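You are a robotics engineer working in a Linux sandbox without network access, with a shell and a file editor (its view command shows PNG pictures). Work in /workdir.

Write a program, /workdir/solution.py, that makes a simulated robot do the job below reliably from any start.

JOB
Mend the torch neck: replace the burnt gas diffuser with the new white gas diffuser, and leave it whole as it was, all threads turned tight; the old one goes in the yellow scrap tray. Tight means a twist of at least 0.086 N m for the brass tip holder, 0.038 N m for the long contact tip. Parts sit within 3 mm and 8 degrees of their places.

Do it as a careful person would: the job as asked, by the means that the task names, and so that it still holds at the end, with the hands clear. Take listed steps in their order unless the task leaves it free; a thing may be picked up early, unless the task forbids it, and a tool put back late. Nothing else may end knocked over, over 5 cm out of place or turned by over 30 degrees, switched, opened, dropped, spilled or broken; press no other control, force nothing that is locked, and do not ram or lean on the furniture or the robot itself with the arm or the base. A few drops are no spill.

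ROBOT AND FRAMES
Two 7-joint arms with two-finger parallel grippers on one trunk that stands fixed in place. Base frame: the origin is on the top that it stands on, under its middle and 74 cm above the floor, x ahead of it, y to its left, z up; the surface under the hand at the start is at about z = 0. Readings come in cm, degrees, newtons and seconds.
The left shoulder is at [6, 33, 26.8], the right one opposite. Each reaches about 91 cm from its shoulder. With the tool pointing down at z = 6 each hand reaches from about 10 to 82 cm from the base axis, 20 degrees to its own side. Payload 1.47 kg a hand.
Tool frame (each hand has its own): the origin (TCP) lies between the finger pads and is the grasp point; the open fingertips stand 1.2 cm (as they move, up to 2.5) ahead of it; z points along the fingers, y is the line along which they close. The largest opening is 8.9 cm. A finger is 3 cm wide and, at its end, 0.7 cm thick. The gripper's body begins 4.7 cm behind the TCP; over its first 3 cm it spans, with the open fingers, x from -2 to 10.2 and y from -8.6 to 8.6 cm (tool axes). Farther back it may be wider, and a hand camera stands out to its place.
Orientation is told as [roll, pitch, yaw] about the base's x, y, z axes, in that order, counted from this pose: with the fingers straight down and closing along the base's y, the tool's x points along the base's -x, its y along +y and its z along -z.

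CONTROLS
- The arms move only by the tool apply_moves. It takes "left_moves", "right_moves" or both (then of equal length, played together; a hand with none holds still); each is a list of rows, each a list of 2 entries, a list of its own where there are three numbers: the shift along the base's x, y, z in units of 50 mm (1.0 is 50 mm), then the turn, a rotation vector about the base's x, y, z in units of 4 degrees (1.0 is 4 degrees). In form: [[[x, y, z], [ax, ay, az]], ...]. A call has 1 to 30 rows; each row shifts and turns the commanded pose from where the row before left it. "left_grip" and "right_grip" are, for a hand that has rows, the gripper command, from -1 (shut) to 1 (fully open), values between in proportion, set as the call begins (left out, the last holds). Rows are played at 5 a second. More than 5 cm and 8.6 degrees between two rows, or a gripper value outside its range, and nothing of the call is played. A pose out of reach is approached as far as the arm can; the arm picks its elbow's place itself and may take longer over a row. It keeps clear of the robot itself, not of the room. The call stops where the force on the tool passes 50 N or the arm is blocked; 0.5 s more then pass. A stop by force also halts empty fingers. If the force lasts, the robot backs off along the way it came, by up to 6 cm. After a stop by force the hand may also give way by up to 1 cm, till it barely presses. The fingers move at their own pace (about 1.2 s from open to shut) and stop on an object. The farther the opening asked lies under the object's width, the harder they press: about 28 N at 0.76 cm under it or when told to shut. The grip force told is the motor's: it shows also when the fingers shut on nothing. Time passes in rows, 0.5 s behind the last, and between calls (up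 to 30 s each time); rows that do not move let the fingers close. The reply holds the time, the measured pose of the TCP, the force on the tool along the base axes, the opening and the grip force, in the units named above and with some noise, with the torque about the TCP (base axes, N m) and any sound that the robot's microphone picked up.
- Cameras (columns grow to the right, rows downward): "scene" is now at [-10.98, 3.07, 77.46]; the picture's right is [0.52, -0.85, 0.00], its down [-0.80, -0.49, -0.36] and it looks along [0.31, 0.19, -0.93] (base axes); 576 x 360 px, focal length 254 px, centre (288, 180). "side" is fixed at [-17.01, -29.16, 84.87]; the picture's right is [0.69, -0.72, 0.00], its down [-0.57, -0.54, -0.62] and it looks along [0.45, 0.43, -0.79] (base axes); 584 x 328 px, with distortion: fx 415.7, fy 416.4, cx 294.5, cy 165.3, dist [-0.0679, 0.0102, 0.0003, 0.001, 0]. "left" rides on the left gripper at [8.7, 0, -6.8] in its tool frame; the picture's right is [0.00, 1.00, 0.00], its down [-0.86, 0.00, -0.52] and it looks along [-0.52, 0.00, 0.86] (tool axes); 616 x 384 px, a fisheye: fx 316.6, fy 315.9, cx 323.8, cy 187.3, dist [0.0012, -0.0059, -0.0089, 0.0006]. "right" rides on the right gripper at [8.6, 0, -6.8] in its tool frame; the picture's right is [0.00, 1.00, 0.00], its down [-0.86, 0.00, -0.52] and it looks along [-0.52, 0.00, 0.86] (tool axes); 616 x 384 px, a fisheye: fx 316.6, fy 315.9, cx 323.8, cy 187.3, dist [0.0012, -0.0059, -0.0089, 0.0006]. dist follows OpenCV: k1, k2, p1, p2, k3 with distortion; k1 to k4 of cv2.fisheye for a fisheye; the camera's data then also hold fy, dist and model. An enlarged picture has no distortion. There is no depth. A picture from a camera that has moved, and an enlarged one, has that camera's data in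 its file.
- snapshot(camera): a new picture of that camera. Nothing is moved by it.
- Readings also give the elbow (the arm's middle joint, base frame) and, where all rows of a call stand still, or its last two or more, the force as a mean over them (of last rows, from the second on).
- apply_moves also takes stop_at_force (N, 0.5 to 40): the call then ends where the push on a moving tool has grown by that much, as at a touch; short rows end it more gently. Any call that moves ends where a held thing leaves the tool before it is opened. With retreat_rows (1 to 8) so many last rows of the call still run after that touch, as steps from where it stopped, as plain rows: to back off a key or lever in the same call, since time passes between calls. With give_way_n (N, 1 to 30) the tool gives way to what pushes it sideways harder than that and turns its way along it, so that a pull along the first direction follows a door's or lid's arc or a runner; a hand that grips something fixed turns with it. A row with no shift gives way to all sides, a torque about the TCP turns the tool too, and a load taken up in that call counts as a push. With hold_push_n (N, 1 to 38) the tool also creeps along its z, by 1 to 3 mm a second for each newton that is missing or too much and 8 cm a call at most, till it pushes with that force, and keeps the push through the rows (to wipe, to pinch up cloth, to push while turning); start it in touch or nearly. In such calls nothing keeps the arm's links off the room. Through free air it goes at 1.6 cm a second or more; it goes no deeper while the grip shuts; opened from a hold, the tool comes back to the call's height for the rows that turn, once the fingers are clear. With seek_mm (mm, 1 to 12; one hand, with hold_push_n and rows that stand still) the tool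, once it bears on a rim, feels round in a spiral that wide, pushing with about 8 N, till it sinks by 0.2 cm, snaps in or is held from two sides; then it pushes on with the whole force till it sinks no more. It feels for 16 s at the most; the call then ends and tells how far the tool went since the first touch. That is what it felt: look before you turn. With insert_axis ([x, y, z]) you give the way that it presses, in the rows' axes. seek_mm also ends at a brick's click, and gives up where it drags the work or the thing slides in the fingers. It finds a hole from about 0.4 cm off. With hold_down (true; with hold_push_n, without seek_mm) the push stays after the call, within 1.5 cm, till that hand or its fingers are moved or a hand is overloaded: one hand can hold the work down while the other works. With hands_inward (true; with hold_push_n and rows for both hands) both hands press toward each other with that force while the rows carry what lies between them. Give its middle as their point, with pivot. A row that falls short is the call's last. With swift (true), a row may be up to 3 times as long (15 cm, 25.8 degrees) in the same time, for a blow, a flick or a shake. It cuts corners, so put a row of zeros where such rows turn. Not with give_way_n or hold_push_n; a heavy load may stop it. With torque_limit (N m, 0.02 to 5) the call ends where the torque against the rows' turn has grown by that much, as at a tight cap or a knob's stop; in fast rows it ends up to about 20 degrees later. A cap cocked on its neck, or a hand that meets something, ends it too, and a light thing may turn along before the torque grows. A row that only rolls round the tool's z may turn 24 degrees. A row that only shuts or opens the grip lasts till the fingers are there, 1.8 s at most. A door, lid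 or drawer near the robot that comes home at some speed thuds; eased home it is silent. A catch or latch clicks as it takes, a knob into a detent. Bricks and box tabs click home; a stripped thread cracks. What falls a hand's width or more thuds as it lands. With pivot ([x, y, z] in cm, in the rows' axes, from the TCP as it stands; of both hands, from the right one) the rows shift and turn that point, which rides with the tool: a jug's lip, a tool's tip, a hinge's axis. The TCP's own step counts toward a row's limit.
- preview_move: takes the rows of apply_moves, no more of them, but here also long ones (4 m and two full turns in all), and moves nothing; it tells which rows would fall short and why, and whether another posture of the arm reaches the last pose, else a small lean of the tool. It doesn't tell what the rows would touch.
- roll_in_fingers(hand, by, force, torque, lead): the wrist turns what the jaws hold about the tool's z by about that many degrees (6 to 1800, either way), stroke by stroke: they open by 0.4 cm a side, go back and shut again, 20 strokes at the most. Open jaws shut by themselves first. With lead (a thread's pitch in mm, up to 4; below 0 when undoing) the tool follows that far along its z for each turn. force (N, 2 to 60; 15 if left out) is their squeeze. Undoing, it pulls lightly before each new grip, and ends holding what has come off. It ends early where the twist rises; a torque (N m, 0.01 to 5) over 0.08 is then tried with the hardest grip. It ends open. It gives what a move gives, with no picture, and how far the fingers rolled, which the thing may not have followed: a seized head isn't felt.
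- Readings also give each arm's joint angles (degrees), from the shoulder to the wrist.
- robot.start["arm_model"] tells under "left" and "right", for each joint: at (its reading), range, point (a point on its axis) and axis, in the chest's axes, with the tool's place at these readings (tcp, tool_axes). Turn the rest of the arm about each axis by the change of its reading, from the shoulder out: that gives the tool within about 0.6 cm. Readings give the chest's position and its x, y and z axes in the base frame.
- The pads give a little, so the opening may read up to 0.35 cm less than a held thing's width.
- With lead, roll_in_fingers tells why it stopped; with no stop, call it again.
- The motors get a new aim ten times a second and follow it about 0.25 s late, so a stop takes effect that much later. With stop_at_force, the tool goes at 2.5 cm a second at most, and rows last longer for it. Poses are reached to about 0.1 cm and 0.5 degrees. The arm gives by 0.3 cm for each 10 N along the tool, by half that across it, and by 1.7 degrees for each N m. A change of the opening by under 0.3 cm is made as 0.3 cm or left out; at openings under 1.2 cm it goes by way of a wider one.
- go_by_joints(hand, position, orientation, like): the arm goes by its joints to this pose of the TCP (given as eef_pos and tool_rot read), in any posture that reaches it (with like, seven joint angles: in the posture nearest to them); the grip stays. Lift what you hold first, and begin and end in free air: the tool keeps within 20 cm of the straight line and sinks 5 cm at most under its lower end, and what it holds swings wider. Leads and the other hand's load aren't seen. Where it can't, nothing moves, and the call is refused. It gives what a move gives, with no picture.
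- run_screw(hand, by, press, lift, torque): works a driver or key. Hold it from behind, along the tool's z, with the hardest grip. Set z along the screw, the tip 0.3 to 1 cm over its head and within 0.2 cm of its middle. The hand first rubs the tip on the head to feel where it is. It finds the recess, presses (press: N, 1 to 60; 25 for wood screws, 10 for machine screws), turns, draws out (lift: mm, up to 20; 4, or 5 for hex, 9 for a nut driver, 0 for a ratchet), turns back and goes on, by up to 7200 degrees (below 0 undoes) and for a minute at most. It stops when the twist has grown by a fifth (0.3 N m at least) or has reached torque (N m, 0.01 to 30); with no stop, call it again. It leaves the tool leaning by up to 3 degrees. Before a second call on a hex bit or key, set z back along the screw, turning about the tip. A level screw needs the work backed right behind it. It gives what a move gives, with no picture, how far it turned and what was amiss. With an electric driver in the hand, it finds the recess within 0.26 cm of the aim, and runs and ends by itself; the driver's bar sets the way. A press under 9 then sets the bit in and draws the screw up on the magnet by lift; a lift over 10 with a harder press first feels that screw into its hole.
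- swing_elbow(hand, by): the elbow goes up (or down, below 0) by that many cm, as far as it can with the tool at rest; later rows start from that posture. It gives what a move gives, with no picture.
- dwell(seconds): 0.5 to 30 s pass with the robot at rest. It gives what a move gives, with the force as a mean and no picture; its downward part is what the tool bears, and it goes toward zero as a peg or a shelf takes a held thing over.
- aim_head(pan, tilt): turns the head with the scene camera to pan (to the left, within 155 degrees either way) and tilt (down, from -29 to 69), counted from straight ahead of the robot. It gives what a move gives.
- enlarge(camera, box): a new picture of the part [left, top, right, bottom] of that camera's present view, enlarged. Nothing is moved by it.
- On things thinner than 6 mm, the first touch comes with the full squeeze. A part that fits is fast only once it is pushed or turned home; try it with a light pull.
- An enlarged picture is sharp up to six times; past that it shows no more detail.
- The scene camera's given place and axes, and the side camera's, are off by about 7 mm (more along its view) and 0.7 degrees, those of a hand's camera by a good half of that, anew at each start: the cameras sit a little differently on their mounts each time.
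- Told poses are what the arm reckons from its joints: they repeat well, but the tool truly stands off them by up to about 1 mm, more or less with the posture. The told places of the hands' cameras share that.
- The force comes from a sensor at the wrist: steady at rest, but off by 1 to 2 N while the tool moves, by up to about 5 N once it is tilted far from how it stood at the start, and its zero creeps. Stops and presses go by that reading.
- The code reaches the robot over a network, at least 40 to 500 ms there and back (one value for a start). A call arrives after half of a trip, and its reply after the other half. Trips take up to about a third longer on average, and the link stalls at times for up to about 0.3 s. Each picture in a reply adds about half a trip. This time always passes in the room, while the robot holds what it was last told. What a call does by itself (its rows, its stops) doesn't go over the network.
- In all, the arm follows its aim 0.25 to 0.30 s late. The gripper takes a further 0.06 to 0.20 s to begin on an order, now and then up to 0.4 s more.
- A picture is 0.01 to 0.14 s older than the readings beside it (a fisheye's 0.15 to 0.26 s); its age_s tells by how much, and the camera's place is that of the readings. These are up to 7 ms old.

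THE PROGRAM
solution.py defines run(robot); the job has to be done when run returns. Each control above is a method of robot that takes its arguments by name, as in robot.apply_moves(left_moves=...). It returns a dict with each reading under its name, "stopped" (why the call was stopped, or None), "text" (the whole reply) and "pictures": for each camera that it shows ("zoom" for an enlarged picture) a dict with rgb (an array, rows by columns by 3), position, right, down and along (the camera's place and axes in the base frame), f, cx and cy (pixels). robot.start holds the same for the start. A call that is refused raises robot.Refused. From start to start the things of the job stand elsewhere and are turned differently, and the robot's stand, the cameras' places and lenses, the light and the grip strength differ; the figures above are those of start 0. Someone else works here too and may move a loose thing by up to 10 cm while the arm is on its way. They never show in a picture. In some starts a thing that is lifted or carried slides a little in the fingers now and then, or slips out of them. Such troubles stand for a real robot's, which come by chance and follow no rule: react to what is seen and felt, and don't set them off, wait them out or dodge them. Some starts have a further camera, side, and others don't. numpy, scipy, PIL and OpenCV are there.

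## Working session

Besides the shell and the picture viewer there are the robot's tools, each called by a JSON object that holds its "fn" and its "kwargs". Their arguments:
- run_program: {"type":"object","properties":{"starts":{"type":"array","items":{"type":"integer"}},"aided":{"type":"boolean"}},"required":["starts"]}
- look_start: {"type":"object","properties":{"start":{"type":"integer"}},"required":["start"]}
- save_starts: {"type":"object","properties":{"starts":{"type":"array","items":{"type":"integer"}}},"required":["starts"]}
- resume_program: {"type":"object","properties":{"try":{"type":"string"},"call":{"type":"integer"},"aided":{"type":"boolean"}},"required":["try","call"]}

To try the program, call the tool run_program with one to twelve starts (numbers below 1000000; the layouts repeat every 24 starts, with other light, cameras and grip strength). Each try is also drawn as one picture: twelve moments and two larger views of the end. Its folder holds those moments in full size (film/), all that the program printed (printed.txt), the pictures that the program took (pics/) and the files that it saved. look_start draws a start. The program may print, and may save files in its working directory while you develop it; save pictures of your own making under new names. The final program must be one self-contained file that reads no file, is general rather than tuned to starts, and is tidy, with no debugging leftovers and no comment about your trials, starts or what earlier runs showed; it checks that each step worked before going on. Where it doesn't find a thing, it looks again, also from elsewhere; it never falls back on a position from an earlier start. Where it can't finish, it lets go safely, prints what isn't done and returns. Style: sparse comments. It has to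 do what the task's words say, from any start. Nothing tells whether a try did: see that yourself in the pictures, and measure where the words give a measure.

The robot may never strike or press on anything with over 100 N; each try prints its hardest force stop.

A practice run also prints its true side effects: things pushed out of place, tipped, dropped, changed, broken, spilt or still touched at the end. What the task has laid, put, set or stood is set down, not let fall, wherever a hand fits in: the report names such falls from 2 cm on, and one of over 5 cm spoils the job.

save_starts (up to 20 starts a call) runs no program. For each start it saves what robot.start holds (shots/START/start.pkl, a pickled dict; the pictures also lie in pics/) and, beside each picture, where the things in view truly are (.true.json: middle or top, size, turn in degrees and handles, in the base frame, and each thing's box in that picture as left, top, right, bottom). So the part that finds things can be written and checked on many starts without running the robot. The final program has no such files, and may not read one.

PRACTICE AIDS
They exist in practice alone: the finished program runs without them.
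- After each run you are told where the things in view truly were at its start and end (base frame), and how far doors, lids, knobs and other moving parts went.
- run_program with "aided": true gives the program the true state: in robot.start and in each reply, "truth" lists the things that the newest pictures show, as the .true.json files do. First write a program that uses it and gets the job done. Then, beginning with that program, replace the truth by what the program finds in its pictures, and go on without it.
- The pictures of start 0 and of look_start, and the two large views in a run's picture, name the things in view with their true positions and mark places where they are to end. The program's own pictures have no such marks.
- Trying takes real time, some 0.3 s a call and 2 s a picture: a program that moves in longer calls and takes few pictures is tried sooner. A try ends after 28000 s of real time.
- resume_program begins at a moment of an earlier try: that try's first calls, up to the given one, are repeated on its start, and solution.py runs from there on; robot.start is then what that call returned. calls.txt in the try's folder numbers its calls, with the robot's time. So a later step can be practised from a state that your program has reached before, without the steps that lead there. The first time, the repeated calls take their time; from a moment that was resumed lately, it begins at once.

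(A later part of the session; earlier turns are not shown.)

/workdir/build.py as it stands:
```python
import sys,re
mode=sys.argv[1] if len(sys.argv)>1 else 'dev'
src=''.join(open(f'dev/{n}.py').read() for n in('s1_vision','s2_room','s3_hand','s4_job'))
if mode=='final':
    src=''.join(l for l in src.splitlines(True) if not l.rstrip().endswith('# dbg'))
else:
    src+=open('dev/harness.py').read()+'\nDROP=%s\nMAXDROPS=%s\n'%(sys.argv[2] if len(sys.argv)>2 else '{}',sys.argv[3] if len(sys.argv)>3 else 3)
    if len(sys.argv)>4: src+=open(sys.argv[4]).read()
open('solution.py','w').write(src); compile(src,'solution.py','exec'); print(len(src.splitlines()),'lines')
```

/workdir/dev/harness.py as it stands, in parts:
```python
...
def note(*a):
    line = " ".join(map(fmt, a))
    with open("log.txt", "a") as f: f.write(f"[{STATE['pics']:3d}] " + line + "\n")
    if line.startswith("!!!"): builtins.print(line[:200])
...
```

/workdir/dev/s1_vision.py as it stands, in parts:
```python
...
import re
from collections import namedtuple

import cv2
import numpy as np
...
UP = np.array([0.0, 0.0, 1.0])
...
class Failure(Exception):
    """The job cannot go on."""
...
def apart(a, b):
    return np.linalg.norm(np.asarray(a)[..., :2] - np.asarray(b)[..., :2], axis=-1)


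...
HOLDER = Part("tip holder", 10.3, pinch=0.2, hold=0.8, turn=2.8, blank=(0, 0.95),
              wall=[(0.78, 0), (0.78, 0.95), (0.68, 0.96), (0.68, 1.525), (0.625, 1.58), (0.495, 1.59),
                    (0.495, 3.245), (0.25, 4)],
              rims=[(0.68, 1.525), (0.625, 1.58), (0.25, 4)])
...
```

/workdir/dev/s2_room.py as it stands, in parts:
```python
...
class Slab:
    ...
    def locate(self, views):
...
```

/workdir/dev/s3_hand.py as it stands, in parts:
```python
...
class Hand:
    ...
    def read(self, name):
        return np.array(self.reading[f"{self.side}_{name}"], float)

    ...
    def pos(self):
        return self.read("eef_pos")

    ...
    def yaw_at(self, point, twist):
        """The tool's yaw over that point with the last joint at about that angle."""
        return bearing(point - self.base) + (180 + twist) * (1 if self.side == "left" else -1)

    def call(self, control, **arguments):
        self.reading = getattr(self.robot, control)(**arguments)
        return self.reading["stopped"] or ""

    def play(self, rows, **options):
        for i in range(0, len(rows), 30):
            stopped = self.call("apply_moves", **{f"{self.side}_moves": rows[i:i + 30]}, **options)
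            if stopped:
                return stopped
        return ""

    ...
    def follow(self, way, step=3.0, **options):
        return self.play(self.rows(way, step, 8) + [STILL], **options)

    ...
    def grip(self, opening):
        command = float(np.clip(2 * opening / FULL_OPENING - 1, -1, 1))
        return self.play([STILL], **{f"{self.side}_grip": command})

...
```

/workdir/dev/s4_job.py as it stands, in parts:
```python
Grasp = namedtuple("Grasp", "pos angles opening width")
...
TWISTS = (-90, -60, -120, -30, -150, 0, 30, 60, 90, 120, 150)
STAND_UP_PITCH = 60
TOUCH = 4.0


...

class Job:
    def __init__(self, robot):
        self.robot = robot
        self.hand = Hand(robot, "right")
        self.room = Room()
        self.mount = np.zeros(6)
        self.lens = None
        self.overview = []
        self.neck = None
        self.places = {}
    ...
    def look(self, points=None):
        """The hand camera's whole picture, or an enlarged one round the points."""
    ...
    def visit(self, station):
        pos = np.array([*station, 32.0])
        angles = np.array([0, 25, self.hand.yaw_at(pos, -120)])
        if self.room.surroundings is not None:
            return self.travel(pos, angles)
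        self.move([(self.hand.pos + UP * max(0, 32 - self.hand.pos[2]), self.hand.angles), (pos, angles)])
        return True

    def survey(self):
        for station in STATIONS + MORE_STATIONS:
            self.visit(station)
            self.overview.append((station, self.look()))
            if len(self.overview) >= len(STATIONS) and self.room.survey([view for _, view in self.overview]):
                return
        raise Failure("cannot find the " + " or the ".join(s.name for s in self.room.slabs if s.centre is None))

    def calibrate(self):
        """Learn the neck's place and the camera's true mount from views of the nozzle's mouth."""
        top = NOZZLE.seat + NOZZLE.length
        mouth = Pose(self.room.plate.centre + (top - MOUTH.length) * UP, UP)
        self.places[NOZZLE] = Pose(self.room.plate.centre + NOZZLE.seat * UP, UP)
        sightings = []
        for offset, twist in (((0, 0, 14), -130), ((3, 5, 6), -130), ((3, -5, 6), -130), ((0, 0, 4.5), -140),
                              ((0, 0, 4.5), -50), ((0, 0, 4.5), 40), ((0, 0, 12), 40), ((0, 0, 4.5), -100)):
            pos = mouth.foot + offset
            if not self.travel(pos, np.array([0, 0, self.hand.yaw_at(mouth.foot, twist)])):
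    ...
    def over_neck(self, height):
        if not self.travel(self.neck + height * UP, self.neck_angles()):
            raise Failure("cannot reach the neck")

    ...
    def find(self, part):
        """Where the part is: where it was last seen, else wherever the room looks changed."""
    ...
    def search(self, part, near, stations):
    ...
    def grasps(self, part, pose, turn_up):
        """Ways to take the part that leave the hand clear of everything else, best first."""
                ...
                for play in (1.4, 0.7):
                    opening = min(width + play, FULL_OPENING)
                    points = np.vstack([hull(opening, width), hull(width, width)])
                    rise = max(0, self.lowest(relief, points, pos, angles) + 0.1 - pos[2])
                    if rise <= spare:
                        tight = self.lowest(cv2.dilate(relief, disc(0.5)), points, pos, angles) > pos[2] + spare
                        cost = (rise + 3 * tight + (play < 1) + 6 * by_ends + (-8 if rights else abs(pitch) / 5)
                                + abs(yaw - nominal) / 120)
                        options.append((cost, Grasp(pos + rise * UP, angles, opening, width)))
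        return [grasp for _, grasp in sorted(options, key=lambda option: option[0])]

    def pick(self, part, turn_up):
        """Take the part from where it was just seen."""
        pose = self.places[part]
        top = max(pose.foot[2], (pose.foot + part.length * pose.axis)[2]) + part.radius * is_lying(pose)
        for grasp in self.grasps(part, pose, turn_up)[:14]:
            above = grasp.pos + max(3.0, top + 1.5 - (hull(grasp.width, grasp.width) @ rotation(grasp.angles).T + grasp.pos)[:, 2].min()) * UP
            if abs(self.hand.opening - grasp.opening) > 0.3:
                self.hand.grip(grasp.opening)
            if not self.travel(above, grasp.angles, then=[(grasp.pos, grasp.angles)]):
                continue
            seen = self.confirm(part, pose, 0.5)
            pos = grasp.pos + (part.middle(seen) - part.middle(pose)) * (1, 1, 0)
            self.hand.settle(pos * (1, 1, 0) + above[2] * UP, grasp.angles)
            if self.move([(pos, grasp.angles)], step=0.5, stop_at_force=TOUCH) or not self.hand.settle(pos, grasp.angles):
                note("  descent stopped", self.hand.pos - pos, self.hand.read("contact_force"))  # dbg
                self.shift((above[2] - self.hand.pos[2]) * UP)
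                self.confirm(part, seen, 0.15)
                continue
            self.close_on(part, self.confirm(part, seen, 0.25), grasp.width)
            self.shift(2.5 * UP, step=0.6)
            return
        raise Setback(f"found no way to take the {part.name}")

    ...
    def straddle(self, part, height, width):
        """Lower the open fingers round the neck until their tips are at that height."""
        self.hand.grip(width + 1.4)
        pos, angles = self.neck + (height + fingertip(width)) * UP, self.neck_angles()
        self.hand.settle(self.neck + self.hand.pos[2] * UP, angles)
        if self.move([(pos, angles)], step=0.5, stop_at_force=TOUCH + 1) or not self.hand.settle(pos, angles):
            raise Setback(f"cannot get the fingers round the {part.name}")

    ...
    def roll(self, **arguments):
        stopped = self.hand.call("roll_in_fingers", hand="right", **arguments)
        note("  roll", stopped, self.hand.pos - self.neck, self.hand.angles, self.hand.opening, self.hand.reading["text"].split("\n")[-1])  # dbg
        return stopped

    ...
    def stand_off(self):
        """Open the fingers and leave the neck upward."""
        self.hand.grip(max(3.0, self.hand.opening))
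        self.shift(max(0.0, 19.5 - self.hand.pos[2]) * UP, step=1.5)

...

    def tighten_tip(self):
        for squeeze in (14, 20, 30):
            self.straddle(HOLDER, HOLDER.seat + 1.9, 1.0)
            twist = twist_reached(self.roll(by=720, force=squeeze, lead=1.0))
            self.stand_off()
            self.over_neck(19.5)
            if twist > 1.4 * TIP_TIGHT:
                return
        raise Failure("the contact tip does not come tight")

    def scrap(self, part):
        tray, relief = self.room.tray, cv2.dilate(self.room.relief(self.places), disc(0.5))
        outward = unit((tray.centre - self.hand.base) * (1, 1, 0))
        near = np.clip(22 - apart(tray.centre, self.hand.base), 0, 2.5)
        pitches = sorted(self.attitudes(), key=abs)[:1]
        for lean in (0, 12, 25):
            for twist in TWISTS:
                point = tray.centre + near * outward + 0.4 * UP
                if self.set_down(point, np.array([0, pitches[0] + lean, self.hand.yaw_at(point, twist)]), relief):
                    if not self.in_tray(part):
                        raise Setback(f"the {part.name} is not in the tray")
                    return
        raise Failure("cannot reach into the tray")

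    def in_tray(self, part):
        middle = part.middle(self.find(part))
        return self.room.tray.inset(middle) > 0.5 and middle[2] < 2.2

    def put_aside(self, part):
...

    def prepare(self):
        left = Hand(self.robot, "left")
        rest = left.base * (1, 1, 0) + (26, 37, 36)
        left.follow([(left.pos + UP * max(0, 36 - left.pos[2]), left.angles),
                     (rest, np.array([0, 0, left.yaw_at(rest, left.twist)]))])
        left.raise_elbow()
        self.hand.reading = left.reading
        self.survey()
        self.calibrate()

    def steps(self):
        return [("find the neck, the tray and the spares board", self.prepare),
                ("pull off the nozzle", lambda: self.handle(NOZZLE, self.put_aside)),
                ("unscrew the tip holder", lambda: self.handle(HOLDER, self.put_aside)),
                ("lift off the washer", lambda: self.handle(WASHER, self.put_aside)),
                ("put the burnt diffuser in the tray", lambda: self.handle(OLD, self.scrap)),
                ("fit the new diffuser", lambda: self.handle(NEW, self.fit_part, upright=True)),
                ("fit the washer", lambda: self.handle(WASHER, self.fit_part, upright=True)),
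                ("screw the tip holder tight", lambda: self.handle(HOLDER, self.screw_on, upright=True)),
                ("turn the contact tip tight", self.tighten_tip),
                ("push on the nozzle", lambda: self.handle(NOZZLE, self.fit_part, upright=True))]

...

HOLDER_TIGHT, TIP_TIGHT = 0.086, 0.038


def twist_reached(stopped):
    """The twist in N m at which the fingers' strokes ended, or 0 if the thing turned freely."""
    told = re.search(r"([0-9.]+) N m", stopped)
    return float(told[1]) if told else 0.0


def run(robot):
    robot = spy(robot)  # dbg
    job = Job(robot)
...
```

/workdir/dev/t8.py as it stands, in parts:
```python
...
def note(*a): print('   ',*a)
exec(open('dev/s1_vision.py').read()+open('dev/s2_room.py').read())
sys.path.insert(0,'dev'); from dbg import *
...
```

{"fn": "resume_program", "kwargs": {"try": "017_start1", "call": 251, "aided": true}}

```text
start 1: the program ran to its end; ended at 825 s after 81 calls; force stops 0; side effects: none; picture: runs/024_start1/film.png
truly, at the start (base frame, cm): white gas diffuser middle [28.6, 15.2, 1.9], turned -93.0 degrees; long contact tip middle [24.5, -2.0, 12.9], turned -90.0 degrees; push-on nozzle middle [24.5, -2.0, 10.5], turned -90.0 degrees; scrap tray top [25.9, -17.6, 0.4], turned -110.0 degrees; leaflet middle [48.4, -2.9, 12.8], turned -86.0 degrees; spares board middle [28.6, 15.2, 0.9], turned -93.0 degrees; yellow scrap tray middle [25.9, -17.6, 1.4], turned -110.0 degrees; torch neck stand middle [24.5, -2.0, 5.6], turned -90.0 degrees
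truly, at the end (base frame, cm): white gas diffuser middle [24.5, -2.0, 8.7], turned -78.0 degrees; red insulating washer middle [24.6, -2.0, 10.0], turned -88.0 degrees; brass tip holder middle [24.5, -2.0, 11.1], turned -47.0 degrees; long contact tip middle [24.5, -2.0, 12.9], turned -47.0 degrees; push-on nozzle middle [37.6, -38.8, 4.0], turned -177.0 degrees; burnt gas diffuser middle [25.9, -17.8, 1.4], turned -131.0 degrees; scrap tray top [25.9, -17.6, 0.4], turned -110.0 degrees; torch neck stand middle [24.5, -2.0, 5.6], turned -90.0 degrees; yellow scrap tray middle [25.9, -17.6, 1.4], turned -110.0 degrees; leaflet middle [48.4, -2.9, 12.8], turned -86.0 degrees; spares board middle [28.5, 15.2, 0.9], turned -93.0 degrees; blanket weight middle [32.3, 68.5, 2.3], turned -90.0 degrees; blanket weight middle [25.1, 69.3, 2.3], turned -90.0 degrees; blanket weight middle [17.8, 68.5, 2.3], turned -90.0 degrees; weight rack middle [21.5, 77.5, 0.9], turned -90.0 degrees; blanket weight middle [10.6, 69.3, 2.3], turned -90.0 degrees
as found loosen [(0.04, 'stop', 0.4, 0.02), (0.06, 'free', 11.8, -0.03)] [-42.0, -50.0]
twisted -0.05 [np.float64(0.11), np.float64(0.08)] [-51.0, -51.0]
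waited loosen [(0.06, 'free', 11.8, -0.04)] [-45.0, -49.0]
twisted 0.01 [np.float64(0.04), np.float64(0.05)] [-50.0, -50.0]
at once loosen [(0.06, 'stop', 5.0, 0.03), (0.08, 'free', 11.8, -0.04)] [-37.0, -48.0]
twisted -0.04 [np.float64(0.08), np.float64(0.08)] [-49.0, -49.0]
holder [(0.13, 'stop', 0.6, 0.04), (0.16, 'free', 11.5, -0.06)] [-47.0, -47.0]
```

```bash
cd /workdir; python3 - <<'E'
import re
p='dev/s4_job.py'; s=open(p).read()
def sub(a,b,n=1):
    global s
    assert s.count(a)==n,(s.count(a),a)
    s=s.replace(a,b)
sub('''STAND_UP_PITCH = 60
TOUCH = 4.0
''','''LEFT_AT_REST = dict(position=[34, 67, 39], orientation=[0, 0, -156], like=[45, -35, -68, 95, -32, 99, 0])
STAND_UP_PITCH = 60
TOUCH = 4.0
HOLDER_TIGHT, TIP_TIGHT = 0.086, 0.038
''')
sub('''HOLDER_TIGHT, TIP_TIGHT = 0.086, 0.038


def twist_reached(stopped):
    """The twist in N m at which the fingers' strokes ended, or 0 if the thing turned freely."""
    told = re.search(r"([0-9.]+) N m", stopped)
    return float(told[1]) if told else 0.0


''','')
sub('''class Job:
''','''def twist_reached(stopped):
    """The twist in N m at which the fingers' strokes ended, or 0 if the thing turned freely."""
    told = re.search(r"([0-9.]+) N m", stopped)
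    return float(told[1]) if told else 0.0


class Job:
''')
a=s.index('    def prepare(self):'); b=s.index('    def steps(self):')
s=s[:a]+'''    def prepare(self):
        """The left arm leans out of the way; the right one does the work."""
        left, rest = Hand(self.robot, "left"), np.array(LEFT_AT_REST["position"], float)
        left.follow([(left.pos + UP * max(0, rest[2] - left.pos[2]), left.angles),
                     (rest, np.array([0, 0, left.yaw_at(rest, left.twist)]))])
        with suppress(self.robot.Refused):
            left.call("go_by_joints", hand="left", **LEFT_AT_REST)
        note("left", left.read("joint angles"), left.reading["time_s"])  # dbg
        self.hand.reading = left.reading
        self.survey()
        self.calibrate()

'''+s[b:]
a=s.index('    def tighten_tip(self):'); b=s.index('    def scrap(self, part):')
s=s[:a]+'''    def tighten_tip(self):
        """Twist the contact tip till the fingers slip on it, and feel how much that takes."""
        for attempt in range(10):
            self.over_neck(19.5)
            self.straddle(HOLDER, HOLDER.seat + 1.9, 1.0)
            if attempt > 1:
                self.roll(by=360, force=30, lead=1.0)
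            idle = self.hand.read("wrist_torque")[2]
            self.hand.grip(0)
            self.hand.play([[[0, 0, 0], [0, 0, -3]]] * (3 + attempt % 3))
            twist = self.hand.read("wrist_torque")[2] - idle
            note("  tip twist", twist, self.hand.opening)  # dbg
            self.stand_off()
            if twist > 1.15 * TIP_TIGHT:
                return
        raise Failure("the contact tip does not come tight")

'''+s[b:]
sub('''                        options.append((cost, Grasp(pos + rise * UP, angles, opening, width)))
''','''                        options.append((cost, Grasp(pos + rise * UP, angles, opening, width)))
                        if not tight:
                            break
''')
sub('self.grasps(part, pose, turn_up)[:14]','self.grasps(part, pose, turn_up)[:50]')
sub('''    def in_tray(self, part):
        middle = part.middle(self.find(part))
''','''    def in_tray(self, part):
        self.relocate(self.room.tray)
        middle = part.middle(self.find(part))
''')
sub('''    def calibrate(self):
''','''    def relocate(self, slab):
        """Look from above whether the tray or the board is still where it was."""
        for station, _ in sorted(self.overview, key=lambda item: apart(item[0], slab.centre))[:3]:
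            if self.visit(station) and slab.locate([self.look()]):
                return

    def calibrate(self):
''')
open(p,'w').write(s)
p='dev/s1_vision.py'; s=open(p).read()
sub('from collections import namedtuple\n','from collections import namedtuple\nfrom contextlib import suppress\n')
open(p,'w').write(s)
E
python3 build.py
```

```text
1385 lines
```

{"fn": "run_program", "kwargs": {"starts": [23,0,2,5,10,15], "aided": true}}

```text
start 23: the program ran to its end; ended at 639 s after 314 calls; force stops 0; side effects: none; picture: runs/025_start23/film.png
truly, at the start (base frame, cm): white gas diffuser middle [16.9, 22.5, 1.9], turned -84.0 degrees; long contact tip middle [19.5, 8.0, 12.9], turned -90.0 degrees; push-on nozzle middle [19.5, 8.0, 10.5], turned -90.0 degrees; scrap tray top [18.6, -13.6, 0.4], turned -78.0 degrees; contact tip box middle [48.5, 40.0, 1.4], turned -90.0 degrees; leaflet middle [42.9, 7.1, 12.8], turned -106.0 degrees; gas nozzle box middle [56.5, 40.0, 1.8], turned -90.0 degrees; drive roller box middle [64.5, 40.0, 1.6], turned -90.0 degrees; orange spatter blanket middle [19.4, 58.9, 2.3], its own corners [[17.6, 60.0, 0.1], [14.7, 45.6, 2.7], [19.0, 57.9, 6.7], [26.9, 74.5, 0.6]], 24% lying open
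truly, at the end (base frame, cm): white gas diffuser middle [19.5, 8.1, 8.7], turned -71.0 degrees; long contact tip middle [19.5, 8.0, 12.9], turned -62.0 degrees; push-on nozzle middle [19.5, 8.1, 10.5], turned -91.0 degrees; burnt gas diffuser middle [21.1, -11.9, 1.4], turned -125.0 degrees; scrap tray top [18.6, -13.6, 0.4], turned -78.0 degrees; leaflet middle [42.9, 7.1, 12.8], turned -106.0 degrees; torch neck stand middle [19.5, 8.0, 5.6], turned -90.0 degrees; yellow scrap tray middle [18.6, -13.6, 1.4], turned -78.0 degrees; spares board middle [16.9, 22.5, 0.9], turned -84.0 degrees; blanket weight middle [27.3, 78.5, 2.3], turned -90.0 degrees; orange spatter blanket middle [19.4, 58.9, 2.3], its own corners [[17.6, 60.0, 0.1], [14.7, 45.6, 2.7], [19.0, 57.9, 6.7], [26.9, 74.5, 0.6]], 24% lying open; blanket weight middle [20.1, 79.3, 2.3], turned -90.0 degrees; red blanket tray middle [53.0, 75.0, 1.5], turned -90.0 degrees; blanket weight middle [12.8, 78.5, 2.3], turned -90.0 degrees
Done: the new diffuser is in the neck and the burnt one in the tray.
CHECK ok [2.5 1.7 0. ] t 638.7 pics 58 drops 0

start 0: the program ran to its end; ended at 762 s after 446 calls; force stops 0; side effects: none; picture: runs/025_start0/film.png
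truly, at the start (base frame, cm): white gas diffuser middle [29.0, 26.3, 1.9], turned -94.0 degrees; long contact tip middle [24.5, 8.0, 12.9], turned -90.0 degrees; push-on nozzle middle [24.5, 8.0, 10.5], turned -90.0 degrees; scrap tray top [23.8, -7.9, 0.4], turned -64.0 degrees; leaflet middle [50.6, 2.8, 12.8], turned -81.0 degrees; orange spatter blanket middle [24.4, 58.9, 2.3], its own corners [[22.6, 60.0, 0.1], [19.7, 45.6, 2.7], [24.0, 57.9, 6.7], [31.9, 74.5, 0.6]], 24% lying open; blanket weight middle [25.1, 79.3, 2.3], turned -90.0 degrees; blanket weight middle [17.8, 78.5, 2.3], turned -90.0 degrees; blanket weight middle [32.3, 78.5, 2.3], turned -90.0 degrees; blanket weight middle [10.6, 79.3, 2.3], turned -90.0 degrees; torch neck stand middle [24.5, 8.0, 5.6], turned -90.0 degrees; yellow scrap tray middle [23.8, -7.9, 1.4], turned -64.0 degrees; weight rack middle [21.5, 87.5, 0.9], turned -90.0 degrees
truly, at the end (base frame, cm): white gas diffuser middle [24.5, 8.1, 8.7], turned -79.0 degrees; long contact tip middle [24.5, 8.0, 12.9], turned -64.0 degrees; push-on nozzle middle [24.5, 8.0, 10.5], turned -89.0 degrees; burnt gas diffuser middle [23.8, -7.8, 1.4], turned -121.0 degrees; scrap tray top [23.8, -7.9, 0.4], turned -64.0 degrees; torch neck stand middle [24.5, 8.0, 5.6], turned -90.0 degrees; yellow scrap tray middle [23.8, -7.9, 1.4], turned -64.0 degrees; leaflet middle [50.6, 2.8, 12.8], turned -81.0 degrees; orange spatter blanket middle [24.4, 58.9, 2.3], its own corners [[22.6, 60.0, 0.1], [19.7, 45.6, 2.7], [24.0, 57.9, 6.7], [31.9, 74.5, 0.6]], 24% lying open; blanket weight middle [32.3, 78.5, 2.3], turned -90.0 degrees; blanket weight middle [25.1, 79.3, 2.3], turned -90.0 degrees; spares board middle [29.0, 26.3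, 0.9], turned -94.0 degrees; blanket weight middle [17.8, 78.5, 2.3], turned -90.0 degrees
Trying again: the washer slipped out of the fingers.
Trying again: the washer slipped out of the fingers.
Trying again: the tip holder slipped out of the fingers.
Done: the new diffuser is in the neck and the burnt one in the tray.
CHECK ok [0.  0.1 0. ] t 762.2 pics 86 drops 0

start 2: the program ran to its end; ended at 643 s after 317 calls; force stops 0; side effects: none; picture: runs/025_start2/film.png
truly, at the start (base frame, cm): white gas diffuser middle [25.1, 10.3, 1.9], turned -111.0 degrees; long contact tip middle [24.5, -7.0, 12.9], turned -90.0 degrees; push-on nozzle middle [24.5, -7.0, 10.5], turned -90.0 degrees; scrap tray top [23.5, -27.9, 0.4], turned -111.0 degrees; leaflet middle [49.5, -11.5, 12.8], turned -84.0 degrees; spares board middle [25.1, 10.3, 0.9], turned -111.0 degrees; torch neck stand middle [24.5, -7.0, 5.6], turned -90.0 degrees; contact tip box middle [53.5, 25.0, 1.4], turned -90.0 degrees; gas nozzle box middle [61.5, 25.0, 1.8], turned -90.0 degrees; yellow scrap tray middle [23.5, -27.9, 1.4], turned -111.0 degrees
truly, at the end (base frame, cm): white gas diffuser middle [24.5, -7.0, 8.7], turned -102.0 degrees; long contact tip middle [24.5, -7.0, 12.9], turned -12.0 degrees; push-on nozzle middle [24.5, -6.9, 10.5], turned -91.0 degrees; burnt gas diffuser middle [25.6, -27.5, 1.4], turned -179.0 degrees; scrap tray top [23.5, -27.9, 0.4], turned -111.0 degrees; torch neck stand middle [24.5, -7.0, 5.6], turned -90.0 degrees; yellow scrap tray middle [23.5, -27.9, 1.4], turned -111.0 degrees; leaflet middle [49.5, -11.5, 12.8], turned -84.0 degrees; blanket weight middle [32.4, 63.5, 2.3], turned -90.0 degrees; blanket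 weight middle [25.1, 64.3, 2.3], turned -90.0 degrees; spares board middle [25.1, 10.3, 0.9], turned -111.0 degrees; blanket weight middle [17.9, 63.5, 2.3], turned -90.0 degrees; weight rack middle [21.5, 72.5, 0.9], turned -90.0 degrees; blanket weight middle [10.6, 64.3, 2.3], turned -90.0 degrees; orange spatter blanket middle [24.5, 43.9, 2.3], its own corners [[22.6, 45.0, 0.1], [19.7, 30.6, 2.7], [24.0, 42.9, 6.7], [31.9, 59.5, 0.6]], 24% lying open
Done: the new diffuser is in the neck and the burnt one in the tray.
CHECK ok [2.1 0.4 0. ] t 642.1 pics 52 drops 0

start 5: the program ran to its end; ended at 718 s after 310 calls; force stops 0; side effects: none; picture: runs/025_start5/film.png
truly, at the start (base frame, cm): white gas diffuser middle [24.4, 25.2, 1.9], turned -120.0 degrees; long contact tip middle [24.5, 8.0, 12.9], turned -90.0 degrees; push-on nozzle middle [24.5, 8.0, 10.5], turned -90.0 degrees; scrap tray top [23.6, -11.7, 0.4], turned -51.0 degrees; leaflet middle [46.4, 9.4, 12.8], turned -94.0 degrees; spares board middle [24.4, 25.2, 0.9], turned -120.0 degrees
truly, at the end (base frame, cm): white gas diffuser middle [24.6, 8.0, 8.7], turned -92.0 degrees; long contact tip middle [24.5, 8.0, 12.9], turned -55.0 degrees; push-on nozzle middle [24.5, 8.0, 10.5], turned -90.0 degrees; burnt gas diffuser middle [23.4, -11.9, 1.4], turned -108.0 degrees; scrap tray top [23.6, -11.7, 0.4], turned -51.0 degrees; torch neck stand middle [24.5, 8.0, 5.6], turned -90.0 degrees; yellow scrap tray middle [23.6, -11.7, 1.4], turned -51.0 degrees; leaflet middle [46.4, 9.4, 12.8], turned -94.0 degrees; orange spatter blanket middle [24.5, 58.9, 2.3], its own corners [[22.6, 60.0, 0.1], [19.7, 45.6, 2.7], [24.0, 57.9, 6.7], [31.9, 74.5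, 0.6]], 24% lying open; blanket weight middle [32.4, 78.5, 2.3], turned -90.0 degrees; blanket weight middle [25.1, 79.3, 2.3], turned -90.0 degrees; spares board middle [24.4, 25.2, 0.9], turned -120.0 degrees; blanket weight middle [17.9, 78.5, 2.3], turned -90.0 degrees
Done: the new diffuser is in the neck and the burnt one in the tray.
CHECK ok [-0.2 -0.2  0. ] t 717.2 pics 52 drops 0

start 10: the program ran to its end; ended at 759 s after 453 calls; force stops 0; side effects: none; picture: runs/025_start10/film.png
truly, at the start (base frame, cm): white gas diffuser middle [25.6, 7.6, 1.9], turned -86.0 degrees; long contact tip middle [24.5, -7.0, 12.9], turned -90.0 degrees; push-on nozzle middle [24.5, -7.0, 10.5], turned -90.0 degrees; scrap tray top [22.3, -27.5, 0.4], turned -80.0 degrees; leaflet middle [48.3, -9.4, 12.8], turned -94.0 degrees; yellow scrap tray middle [22.3, -27.5, 1.4], turned -80.0 degrees; spares board middle [25.6, 7.6, 0.9], turned -86.0 degrees; torch neck stand middle [24.5, -7.0, 5.6], turned -90.0 degrees
truly, at the end (base frame, cm): white gas diffuser middle [24.6, -7.0, 8.7], turned -77.0 degrees; long contact tip middle [24.5, -7.0, 12.9], turned -14.0 degrees; push-on nozzle middle [24.5, -6.9, 10.5], turned -91.0 degrees; burnt gas diffuser middle [24.4, -26.8, 1.4], turned 124.0 degrees; scrap tray top [22.3, -27.5, 0.4], turned -80.0 degrees; torch neck stand middle [24.5, -7.0, 5.6], turned -90.0 degrees; yellow scrap tray middle [22.3, -27.5, 1.4], turned -80.0 degrees; leaflet middle [48.3, -9.4, 12.8], turned -94.0 degrees; blanket weight middle [32.4, 63.5, 2.3], turned -90.0 degrees; blanket weight middle [25.1, 64.3, 2.3], turned -90.0 degrees; spares board middle [25.6, 7.5, 0.9], turned -86.0 degrees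; blanket weight middle [17.9, 63.5, 2.3], turned -90.0 degrees; weight rack middle [21.5, 72.5, 0.9], turned -90.0 degrees; blanket weight middle [10.6, 64.3, 2.3], turned -90.0 degrees; orange spatter blanket middle [24.5, 43.9, 2.3], its own corners [[22.6, 45.0, 0.1], [19.7, 30.6, 2.7], [24.0, 42.9, 6.7], [31.9, 59.5, 0.6]], 24% lying open
!!! FOUND WRONG tip holder [24.5, -7.0, 11.5] [-0.14 -0.05 -0.34] tilt 0 0
Stopped: cannot find the nozzle. Not done: push on the nozzle.
CHECK ok [2.1 0.7 0. ] t 759.2 pics 116 drops 0

start 15: the program ran to its end; ended at 581 s after 313 calls; force stops 0; side effects: none; picture: runs/025_start15/film.png
truly, at the start (base frame, cm): white gas diffuser middle [23.4, 16.0, 1.9], turned -115.0 degrees; long contact tip middle [24.5, -2.0, 12.9], turned -90.0 degrees; push-on nozzle middle [24.5, -2.0, 10.5], turned -90.0 degrees; scrap tray top [23.3, -20.2, 0.4], turned -87.0 degrees; leaflet middle [49.8, -4.6, 12.8], turned -73.0 degrees; spares board middle [23.4, 16.0, 0.9], turned -115.0 degrees; torch neck stand middle [24.5, -2.0, 5.6], turned -90.0 degrees; yellow scrap tray middle [23.3, -20.2, 1.4], turned -87.0 degrees; contact tip box middle [53.5, 30.0, 1.4], turned -90.0 degrees; gas nozzle box middle [61.5, 30.0, 1.8], turned -90.0 degrees
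truly, at the end (base frame, cm): white gas diffuser middle [24.6, -2.0, 8.7], turned -92.0 degrees; long contact tip middle [24.5, -2.0, 12.9], turned -40.0 degrees; push-on nozzle middle [24.5, -2.0, 10.5], turned -86.0 degrees; burnt gas diffuser middle [23.9, -20.0, 1.4], turned -130.0 degrees; scrap tray top [23.3, -20.2, 0.4], turned -87.0 degrees; torch neck stand middle [24.5, -2.0, 5.6], turned -90.0 degrees; yellow scrap tray middle [23.3, -20.2, 1.4], turned -87.0 degrees; leaflet middle [49.8, -4.6, 12.8], turned -73.0 degrees; blanket weight middle [32.3, 68.5, 2.3], turned -90.0 degrees; blanket weight middle [25.1, 69.3, 2.3], turned -90.0 degrees; blanket weight middle [17.8, 68.5, 2.3], turned -90.0 degrees; spares board middle [23.4, 16.0, 0.9], turned -115.0 degrees; weight rack middle [21.5, 77.5, 0.9], turned -90.0 degrees; orange spatter blanket middle [24.5, 48.9, 2.3], its own corners [[22.6, 50.0, 0.1], [19.7, 35.6, 2.7], [24.0, 47.9, 6.7], [31.9, 64.5, 0.6]], 24% lying open; blanket weight middle [10.6, 69.3, 2.3], turned -90.0 degrees
Done: the new diffuser is in the neck and the burnt one in the tray.
CHECK ok [0.6 0.2 0. ] t 580.6 pics 52 drops 0
```

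```bash
cd /workdir; cat > lg.sh <<'E'
#!/bin/bash
# usage: lg.sh RUN [from-regex] [to-regex]
f=runs/$1/log.txt
sed -n "/${2:-==}/,/${3:-CHECK}/p" $f | grep -v "colour\|held-vs\|^\[ *[0-9]*\] slab\|^\[ *[0-9]*\] cal " | sed 's/stopped in row.*force on the tool changed.*/touch/; s/  */ /g' | cut -c1-${W:-150}
E
chmod +x lg.sh; ./lg.sh 025_start10 "screw the tip" | head -70; echo; ./lg.sh 025_start0 "lift off the washer" "push on"; grep -h "tip twist" runs/025_*/log.txt
```

```text
[ 15] == unscrew the tip holder 74.20
[ 16] on neck tip holder [-0.018 -0.025 -0.017] [0. 0. 1.] 0.98
[ 16] found tip holder [24.5, -7.0, 11.1] [-0.16 -0.05 -0.02] tilt 0 0
[ 16] roll [ 0.091 0.093 13.49 ] [-0.7 0. 75.2] 2.44 strokes: 7
[ 17] on neck tip holder [-0.004 -0.012 0.035] [0. 0. 1.] 0.50
[ 17] found tip holder [24.5, -7.0, 11.4] [-0.14 -0.04 -0.26] tilt 0 0
[ 17] roll it has come off its thread and is still held [ 0.141 0.003 13.71 ] [ 0.4 -0.1 74.8] 1.52 stopped: it has come off its thread and is still h
[ 18] held tip holder [-0.011 -0.007 0.002] [ 0.001 0. -1. ] 0.37 | [ 0.024 -0.087 -0.155] [-0.031 -0.001 -1. ] 0.87
[ 18] set down tip holder [-0.045 -0.003 -0.074] [0.2 0. 0.1]
[ 19] inspect tip holder [ 50.421 -44.772 0.001] 0.95
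[ 19] found tip holder [50.5, -44.8, 0.8] [-0.08 0.03 0. ] tilt 0 0
[ 19] == lift off the washer 220.40
[ 20] on neck washer [-0.036 0.008 0.022] [0. 0. 1.] 0.80
[ 20] found washer [24.5, -7.0, 10.0] [-0.18 -0.02 0.02] tilt 0 0
[ 20] closed washer 1.88 [ 0.3 0.6 -0.1]
[ 21] held washer [-0.107 0.002 -0.045] [ 0.002 0.003 -1. ] 0.34 | [-0.176 -0.041 -0.027] [ 0.002 0.003 -1. ] 0.91
[ 21] set down washer [-0.066 -0.136 0.066] [0.1 0. 0.3]
[ 22] inspect washer [ 27.915 -56.427 0.008] 0.89
[ 22] found washer [28.0, -56.4, 0.3] [-0.09 -0.03 0.01] tilt 0 0
[ 22] == put the burnt diffuser in the tray 256.90
[ 23] on neck burnt diffuser [-0.033 0.015 0.031] [0. 0. 1.] 0.75
[ 23] found burnt diffuser [24.5, -7.0, 8.7] [-0.17 -0.01 0.03] tilt 0 0
[ 23] closed burnt diffuser 1.88 [0.4 1.5 0. ]
[ 24] held burnt diffuser [0. 0. 0.] [-0. 0.003 -1. ] 0.00 | [-0.216 0.014 -0.013] [ 0.004 0.003 -1. ] 0.91
[ 24] set down burnt diffuser [-0.172 -0.029 0.018] [0.2 0.2 0.4]
[ 25] elbow [-9.99, -43.79, 49.5] [29.3, -50.0, -17.6, 181.1, -17.9, 49.1, -78.9]
[ 26] inspect burnt diffuser [ 24.281 -26.807 0.41 ] 0.89
[ 26] found burnt diffuser [24.4, -26.8, 1.4] [-0.12 -0.01 0.01] tilt 0 0
[ 26] == fit the new diffuser 301.10
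[ 27] inspect new diffuser [25.395 7.568 0.895] 0.87
[ 27] found new diffuser [25.6, 7.6, 1.9] [-0.21 -0.03 -0.01] tilt 0 0
[ 28] confirm new diffuser [0.067 0.004 0.009] 0.84
[ 29] confirm new diffuser [-0.037 0.031 0.002] 0.98
[ 29] closed new diffuser 1.96 [0.3 0.8 0.6]
[ 30] held new diffuser [ 0.006 -0.054 0.011] [-0.005 -0.002 -1. ] 0.90 | [-0.012 -0.055 0.027] [-0.004 -0.002 -1. ] 0.91
[ 31] neck [-0.016 0.039 0.002] 0.93
[ 31] lowered new diffuser -0.01 [-0.5 -0.1 0.9] touch
[ 32] on neck new diffuser [ 0.022 -0.029 0.033] [0. 0. 1.] 0.69
[ 32] found new diffuser [24.6, -7.0, 8.7] [-0.23 -0.01 0.03] tilt 0 0
[ 32] == fit the washer 334.60
[ 33] inspect washer [ 27.862 -56.387 0.018] 0.87
[ 33] found washer [28.0, -56.4, 0.3] [-0.14 0.01 0.02] tilt 0 0
[ 34] confirm washer [ 0.042 -0.024 0.008] 0.89
[ 35] confirm washer [-0.012 0.028 0.002] 0.97
[ 35] closed washer 1.88 [0.2 0.4 0.1]
[ 36] held washer [0. 0. 0.] [-0.003 0.003 -1. ] 0.00 | [ 0.168 -0.058 0.05 ] [ 0.003 0.003 -1. ] 0.98
[ 37] neck [-0.004 -0.061 0.006] 0.94
[ 37] lowered washer -0.02 [-0.2 0.3 0.8] touch
[ 38] on neck washer [-0.006 0.071 0.027] [0. 0. 1.] 0.81
[ 38] found washer [24.5, -7.0, 10.0] [-0.17 0.03 0.03] tilt 0 0
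[ 38] == screw the tip holder tight 374.60
[ 39] inspect tip holder [ 50.455 -44.699 0.003] 0.96
[ 39] found tip holder [50.5, -44.8, 0.8] [-0.04 0.1 0. ] tilt 0 0
[ 40] confirm tip holder [-0.029 -0.067 0.001] 0.96
[ 41] confirm tip holder [-0.011 -0.025 -0.002] 0.93
[ 41] closed tip holder 1.52 [-0.2 0.4 0.3]
[ 42] held tip holder [ 0.021 -0.049 0.021] [-0. -0. -1.] 0.59 | [ 0.183 -0.066 -0.039] [ 0.006 0.001 -1. ] 0.97
[ 43] neck [0.01 0.002 0.002] 0.94
[ 43] lowered tip holder 0.02 [0. 0.2 0.7] touch
[ 44] on neck tip holder [ 0.012 -0.009 0.061] [0. 0. 1.] 0.56
[ 44] !!! FOUND WRONG tip holder [24.5, -7.0, 11.5] [-0.14 -0.05 -0.34] tilt 0 0
[ 44] roll [ 0.141 -0.017 12.82 ] [ 0.2 0. -266.2] 2.44 strokes: 7
[ 45] on neck tip holder [-0. 0.029 0.004] [0. 0. 1.] 0.94
[ 45] found tip holder [24.5, -7.0, 11.1] [-0.15 -0.01 0. ] tilt 0 0
[ 45] roll it turns too hard, or the strokes slip, at about 0.20 N m [ 0.131 0.063 12.96 ] [ -0.1 -0.1 -71.8] 2.44 stopped: it turns too hard, or the 
[ 46] on neck tip holder [ 0.003 0.034 -0.005] [0. 0. 1.] 0.94
[ 46] found tip holder [24.5, -7.0, 11.1] [-0.15 -0.01 -0.01] tilt 0 0
[ 46] == turn the contact tip tight 540.10
[ 46] tip twist 0.06 1.00
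[ 46] == push on the nozzle 559.10

[ 19] == lift off the washer 218.60
[ 20] on neck washer [-0.011 -0.015 -0.008] [0. 0. 1.] 0.76
[ 20] found washer [24.5, 8.0, 10.0] [ 0.06 -0.02 -0.01] tilt 0 0
[ 20] closed washer 1.97 [0.1 0.2 0. ]
[ 21] held washer [0.072 0.021 0.025] [ 0.005 0.005 -1. ] 0.36 | [0.126 0.083 0.031] [ 0.012 0.004 -1. ] 0.91
[ 21] set down washer [ 0.225 -0.081 -0.066] [-0.2 -0.3 1.1]
[ 22] inspect washer [ 35.766 -45.602 0.002] 0.93
[ 22] found washer [35.6, -45.6, 0.3] [ 0.17 -0. 0. ] tilt 0 0
[ 22] == put the burnt diffuser in the tray 253.10
[ 23] on neck burnt diffuser [ 0.021 -0.059 -0.003] [0. 0. 1.] 0.74
[ 23] found burnt diffuser [24.5, 8.0, 8.7] [ 0.09 -0.06 -0. ] tilt 0 0
[ 23] closed burnt diffuser 1.97 [-0.2 -0.2 0. ]
[ 24] held burnt diffuser [0.023 0.021 0.023] [-0.007 0.002 -1. ] 0.96 | [0.021 0.021 0.025] [-0.007 0.002 -1. ] 0.96
[ 24] set down burnt diffuser [ 0.019 0.126 -0.028] [-0.3 -0.1 0.7]
[ 26] inspect burnt diffuser [23.862 -7.863 0.4 ] 0.90
[ 26] found burnt diffuser [23.8, -7.8, 1.4] [ 0.06 -0.06 0. ] tilt 0 0
[ 26] == fit the new diffuser 293.80
[ 26] elbow [18.0, -12.72, 45.01] [55.5, 42.5, 18.1, 81.9, -14.3, 58.0, -112.1]
[ 27] inspect new diffuser [29.059 26.287 0.9 ] 0.89
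[ 27] found new diffuser [29.0, 26.3, 1.9] [ 0.06 -0.01 0. ] tilt 0 0
[ 27] elbow [17.1, -12.1, 44.79] [59.2, 42.8, 12.8, 83.1, -10.7, 55.2, -84.2]
[ 28] confirm new diffuser [0.027 0.01 0. ] 0.84
[ 29] confirm new diffuser [-0.013 0.004 -0.004] 0.92
[ 29] closed new diffuser 1.88 [-0.1 -0.3 -0.4]
[ 30] held new diffuser [-0.007 0.003 -0.013] [-0.001 0.003 -1. ] 0.95 | [-0.011 0.003 -0.009] [-0.001 0.003 -1. ] 0.95
[ 31] neck [0.017 0.006 0.006] 0.93
[ 31] lowered new diffuser -0.02 [-0.1 -0.4 0.6] touch
[ 32] on neck new diffuser [-0.006 0.018 0.049] [0. 0. 1.] 0.58
[ 32] found new diffuser [24.5, 8.1, 8.7] [ 0.08 -0.08 0.05] tilt 0 0
[ 32] == fit the washer 336.50
[ 33] inspect washer [ 35.77 -45.514 0.001] 0.95
[ 33] found washer [35.6, -45.6, 0.3] [0.17 0.09 0. ] tilt 0 0
[ 34] confirm washer [-0.017 -0.034 0.003] 0.92
[ 35] confirm washer [-0. -0.043 0.002] 0.96
[ 35] closed washer 1.88 [0. 0.1 0.1]
[ 35] PRINT Trying again: the washer slipped out of the fingers.
[ 35] search washer [ 34.236 -38.378 2.536]
[ 36] candidates [[35.4, -43.6, 1.0], [38.8, -31.0, 1.0], [52.8, -32.6, 1.0]]
[ 37] recognise washer [ 35.353 -43.589 1. ] [ 35.48 -43.72 0.27]^[-0.03 0.06 1. ] 0.73
[ 38] recognise washer [ 38.774 -31.042 1. ] [ 38.86 -30.89 -0. ]^[0. 0. 1.] 0.00
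[ 39] recognise washer [ 52.754 -32.643 1. ] [ 53.08 -32.52 -0. ]^[0. 0. 1.] 0.00
[ 40] recognise washer [ 35.47 -43.704 0.57 ] [ 35.49 -43.67 0.01]^[ 0. -0. 1.] 0.93
[ 41] two views washer [ 35.49 -43.71 -0.05]^[0.01 0.01 1. ] 0.89
[ 41] found washer [35.4, -43.7, 0.3] [ 0.1 -0.01 -0.05] tilt 0 0
[ 42] confirm washer [-0.03 -0.004 0.008] 0.93
[ 43] confirm washer [0.05 0.002 0.01 ] 0.95
[ 43] closed washer 1.88 [-0.2 -0.1 0.2]
[ 43] PRINT Trying again: the washer slipped out of the fingers.
[ 43] search washer [ 32.088 -27.824 5.825]
[ 44] candidates [[32.9, -32.5, 1.0], [39.6, -32.8, 1.0], [52.8, -32.8, 1.0], [23.8, -7.8, 1.0], [18.1, -4.6, 1.0], [21.7, -2.7, 1.0], [23.9, -1.4, 1.
[ 45] recognise washer [ 32.881 -32.471 1. ] [ 33.14 -32.64 0.06]^[-0.01 0.01 1. ] 0.78
[ 46] recognise washer [ 39.62 -32.827 1. ] [ 39.87 -33. -0. ]^[0. 0. 1.] 0.00
[ 47] recognise washer [ 52.828 -32.753 1. ] [ 53.31 -32.93 -0. ]^[0. 0. 1.] 0.00
[ 48] recognise washer [23.774 -7.827 1. ] [23.77 -7.72 0.4 ]^[0. 0. 1.] 0.00
[ 49] recognise washer [18.142 -4.621 1. ] [18.03 -4.32 -0. ]^[0. 0. 1.] 0.00
[ 50] recognise washer [21.676 -2.675 1. ] [21.63 -2.34 -0. ]^[0. 0. 1.] 0.00
[ 51] recognise washer [23.895 -1.429 1. ] [23.88 -1.07 -0. ]^[0. 0. 1.] 0.00
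[ 52] recognise washer [25.26 -0.802 1. ] [25.27 -0.43 -0. ]^[0. 0. 1.] 0.00
[ 53] recognise washer [24.712 12.845 1. ] [24.71 12.16 1.5 ]^[0. 0. 1.] 0.00
[ 54] inspect washer [ 33.136 -32.631 0.058] 0.95
[ 54] found washer [33.1, -32.6, 0.3] [ 0.03 -0.03 0.06] tilt 0 1
[ 55] confirm washer [ 0.071 -0.074 -0.002] 0.97
[ 56] confirm washer [-0.077 -0.013 -0.012] 0.96
[ 56] closed washer 1.97 [-0.1 0. -0.1]
[ 57] held washer [-0.077 -0.027 0.001] [ 0. 0.014 -1. ] 0.93 | [-0.119 -0.029 0.046] [ 0.006 0.014 -1. ] 0.93
[ 58] neck [-0.012 -0.039 0.005] 0.95
[ 58] lowered washer 0.06 [-0.3 -0.5 0.7] touch
[ 59] on neck washer [0.033 0.075 0.009] [0. 0. 1.] 0.78
[ 59] found washer [24.5, 8.0, 10.0] [0.11 0.04 0.01] tilt 0 0
[ 59] == screw the tip holder tight 462.80
[ 60] inspect tip holder [ 52.61 -32.574 -0.001] 0.97
[ 60] found tip holder [52.5, -32.6, 0.8] [ 0.11 0.03 -0. ] tilt 0 0
[ 61] confirm tip holder [ 0. -0.003 -0. ] 0.98
[ 62] confirm tip holder [ 0.006 0.044 -0.007] 0.96
[ 62] closed tip holder 1.51 [-0.3 -0.1 -0.2]
[ 62] PRINT Trying again: the tip holder slipped out of the fingers.
[ 62] search tip holder [ 49.198 -27.485 9.702]
[ 63] candidates [[51.9, -31.7, 1.0], [40.7, -33.3, 1.0], [37.1, -30.9, 1.0], [30.3, -10.7, 1.0], [23.8, -7.8, 1.0], [22.6, -1.7, 1.0], [20.6, -3.0, 1
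[ 64] recognise tip holder [ 51.931 -31.746 1. ] [ 51.73 -31.48 -0.07]^[0. 0. 1.] 0.82
[ 65] recognise tip holder [ 40.687 -33.348 1. ] [ 40.16 -33.05 0.81]^[ 0.92 -0.4 -0.01] 0.41
[ 66] recognise tip holder [ 37.073 -30.928 1. ] [ 36.77 -30.72 0. ]^[0. 0. 1.] 0.00
[ 67] recognise tip holder [ 30.293 -10.662 1. ] [30.46 -9.32 1.16]^[-0.48 0.88 0.01] 0.44
[ 68] recognise tip holder [23.831 -7.834 1. ] [23.88 -8.12 0.43]^[0. 0.05 1. ] 0.32
[ 69] recognise tip holder [22.627 -1.722 1. ] [22.95 -2.03 0.81]^[0.91 0.42 0.01] 0.30
[ 70] recognise tip holder [20.572 -3.029 1. ] [20.67 -3.5 0. ]^[0. 0. 1.] 0.00
[ 71] recognise tip holder [17.792 -5.493 1. ] [15.98 -6.93 1.21]^[ 0.91 0.43 -0. ] 0.41
[ 72] recognise tip holder [17.518 -4.389 1. ] [15.89 -6.77 0.75]^[ 0.9 0.44 -0. ] 0.45
[ 73] recognise tip holder [24.809 12.79 1. ] [21.89 14.35 2.23]^[1. 0.06 0.01] 0.49
[ 74] inspect tip holder [ 51.727 -31.499 -0.066] 0.97
[ 74] found tip holder [51.6, -31.5, 0.8] [ 0.13 0. -0.07] tilt 0 0
[ 75] confirm tip holder [-0.008 -0.028 0.004] 0.98
[ 76] confirm tip holder [-0.004 0.036 0.005] 0.96
[ 76] closed tip holder 1.51 [-0.3 -0.2 0.1]
[ 77] held tip holder [-0.001 0.003 0.025] [ 0.005 0.01 -1. ] 0.90 | [-0.05 0.003 0.056] [ 0.014 0.009 -1. ] 0.96
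[ 78] neck [-0.011 0.022 0.002] 0.92
[ 78] lowered tip holder 0.40 [ 0. -0.9 0.5] touch
[ 78] lowered tip holder 0.35 [ 0.3 -1. -0.2] touch
[ 78] lowered tip holder -0.00 [-0.2 -0.8 0.3] touch
[ 78] roll it turns too hard, or the strokes slip, at about 0.22 N m [-0.058 -0.009 13.03 ] [ -1.3 -1.2 -115. ] 2.44 stopped: it turns too hard, or th
[ 79] on neck tip holder [-0. 0.004 -0.011] [0. 0. 1.] 0.97
[ 79] found tip holder [24.5, 8.0, 11.1] [ 0.07 -0.01 -0.01] tilt 0 0
[ 79] == turn the contact tip tight 629.40
[ 79] tip twist 0.04 0.99
[ 79] tip twist 0.04 0.99
[ 79] roll [-0.078 0.021 14.63 ] [ 0. 0.3 -184.5] 1.59 strokes: 3
[ 79] tip twist 0.07 0.99
[ 79] == push on the nozzle 704.10
[ 79]   tip twist 0.04 0.99
[ 79]   tip twist 0.04 0.99
[ 79]   tip twist 0.07 0.99
[ 46]   tip twist 0.06 1.00
[ 45]   tip twist 0.07 1.00
[ 45]   tip twist 0.06 1.00
[ 51]   tip twist 0.06 1.01
[ 45]   tip twist 0.07 0.99
```

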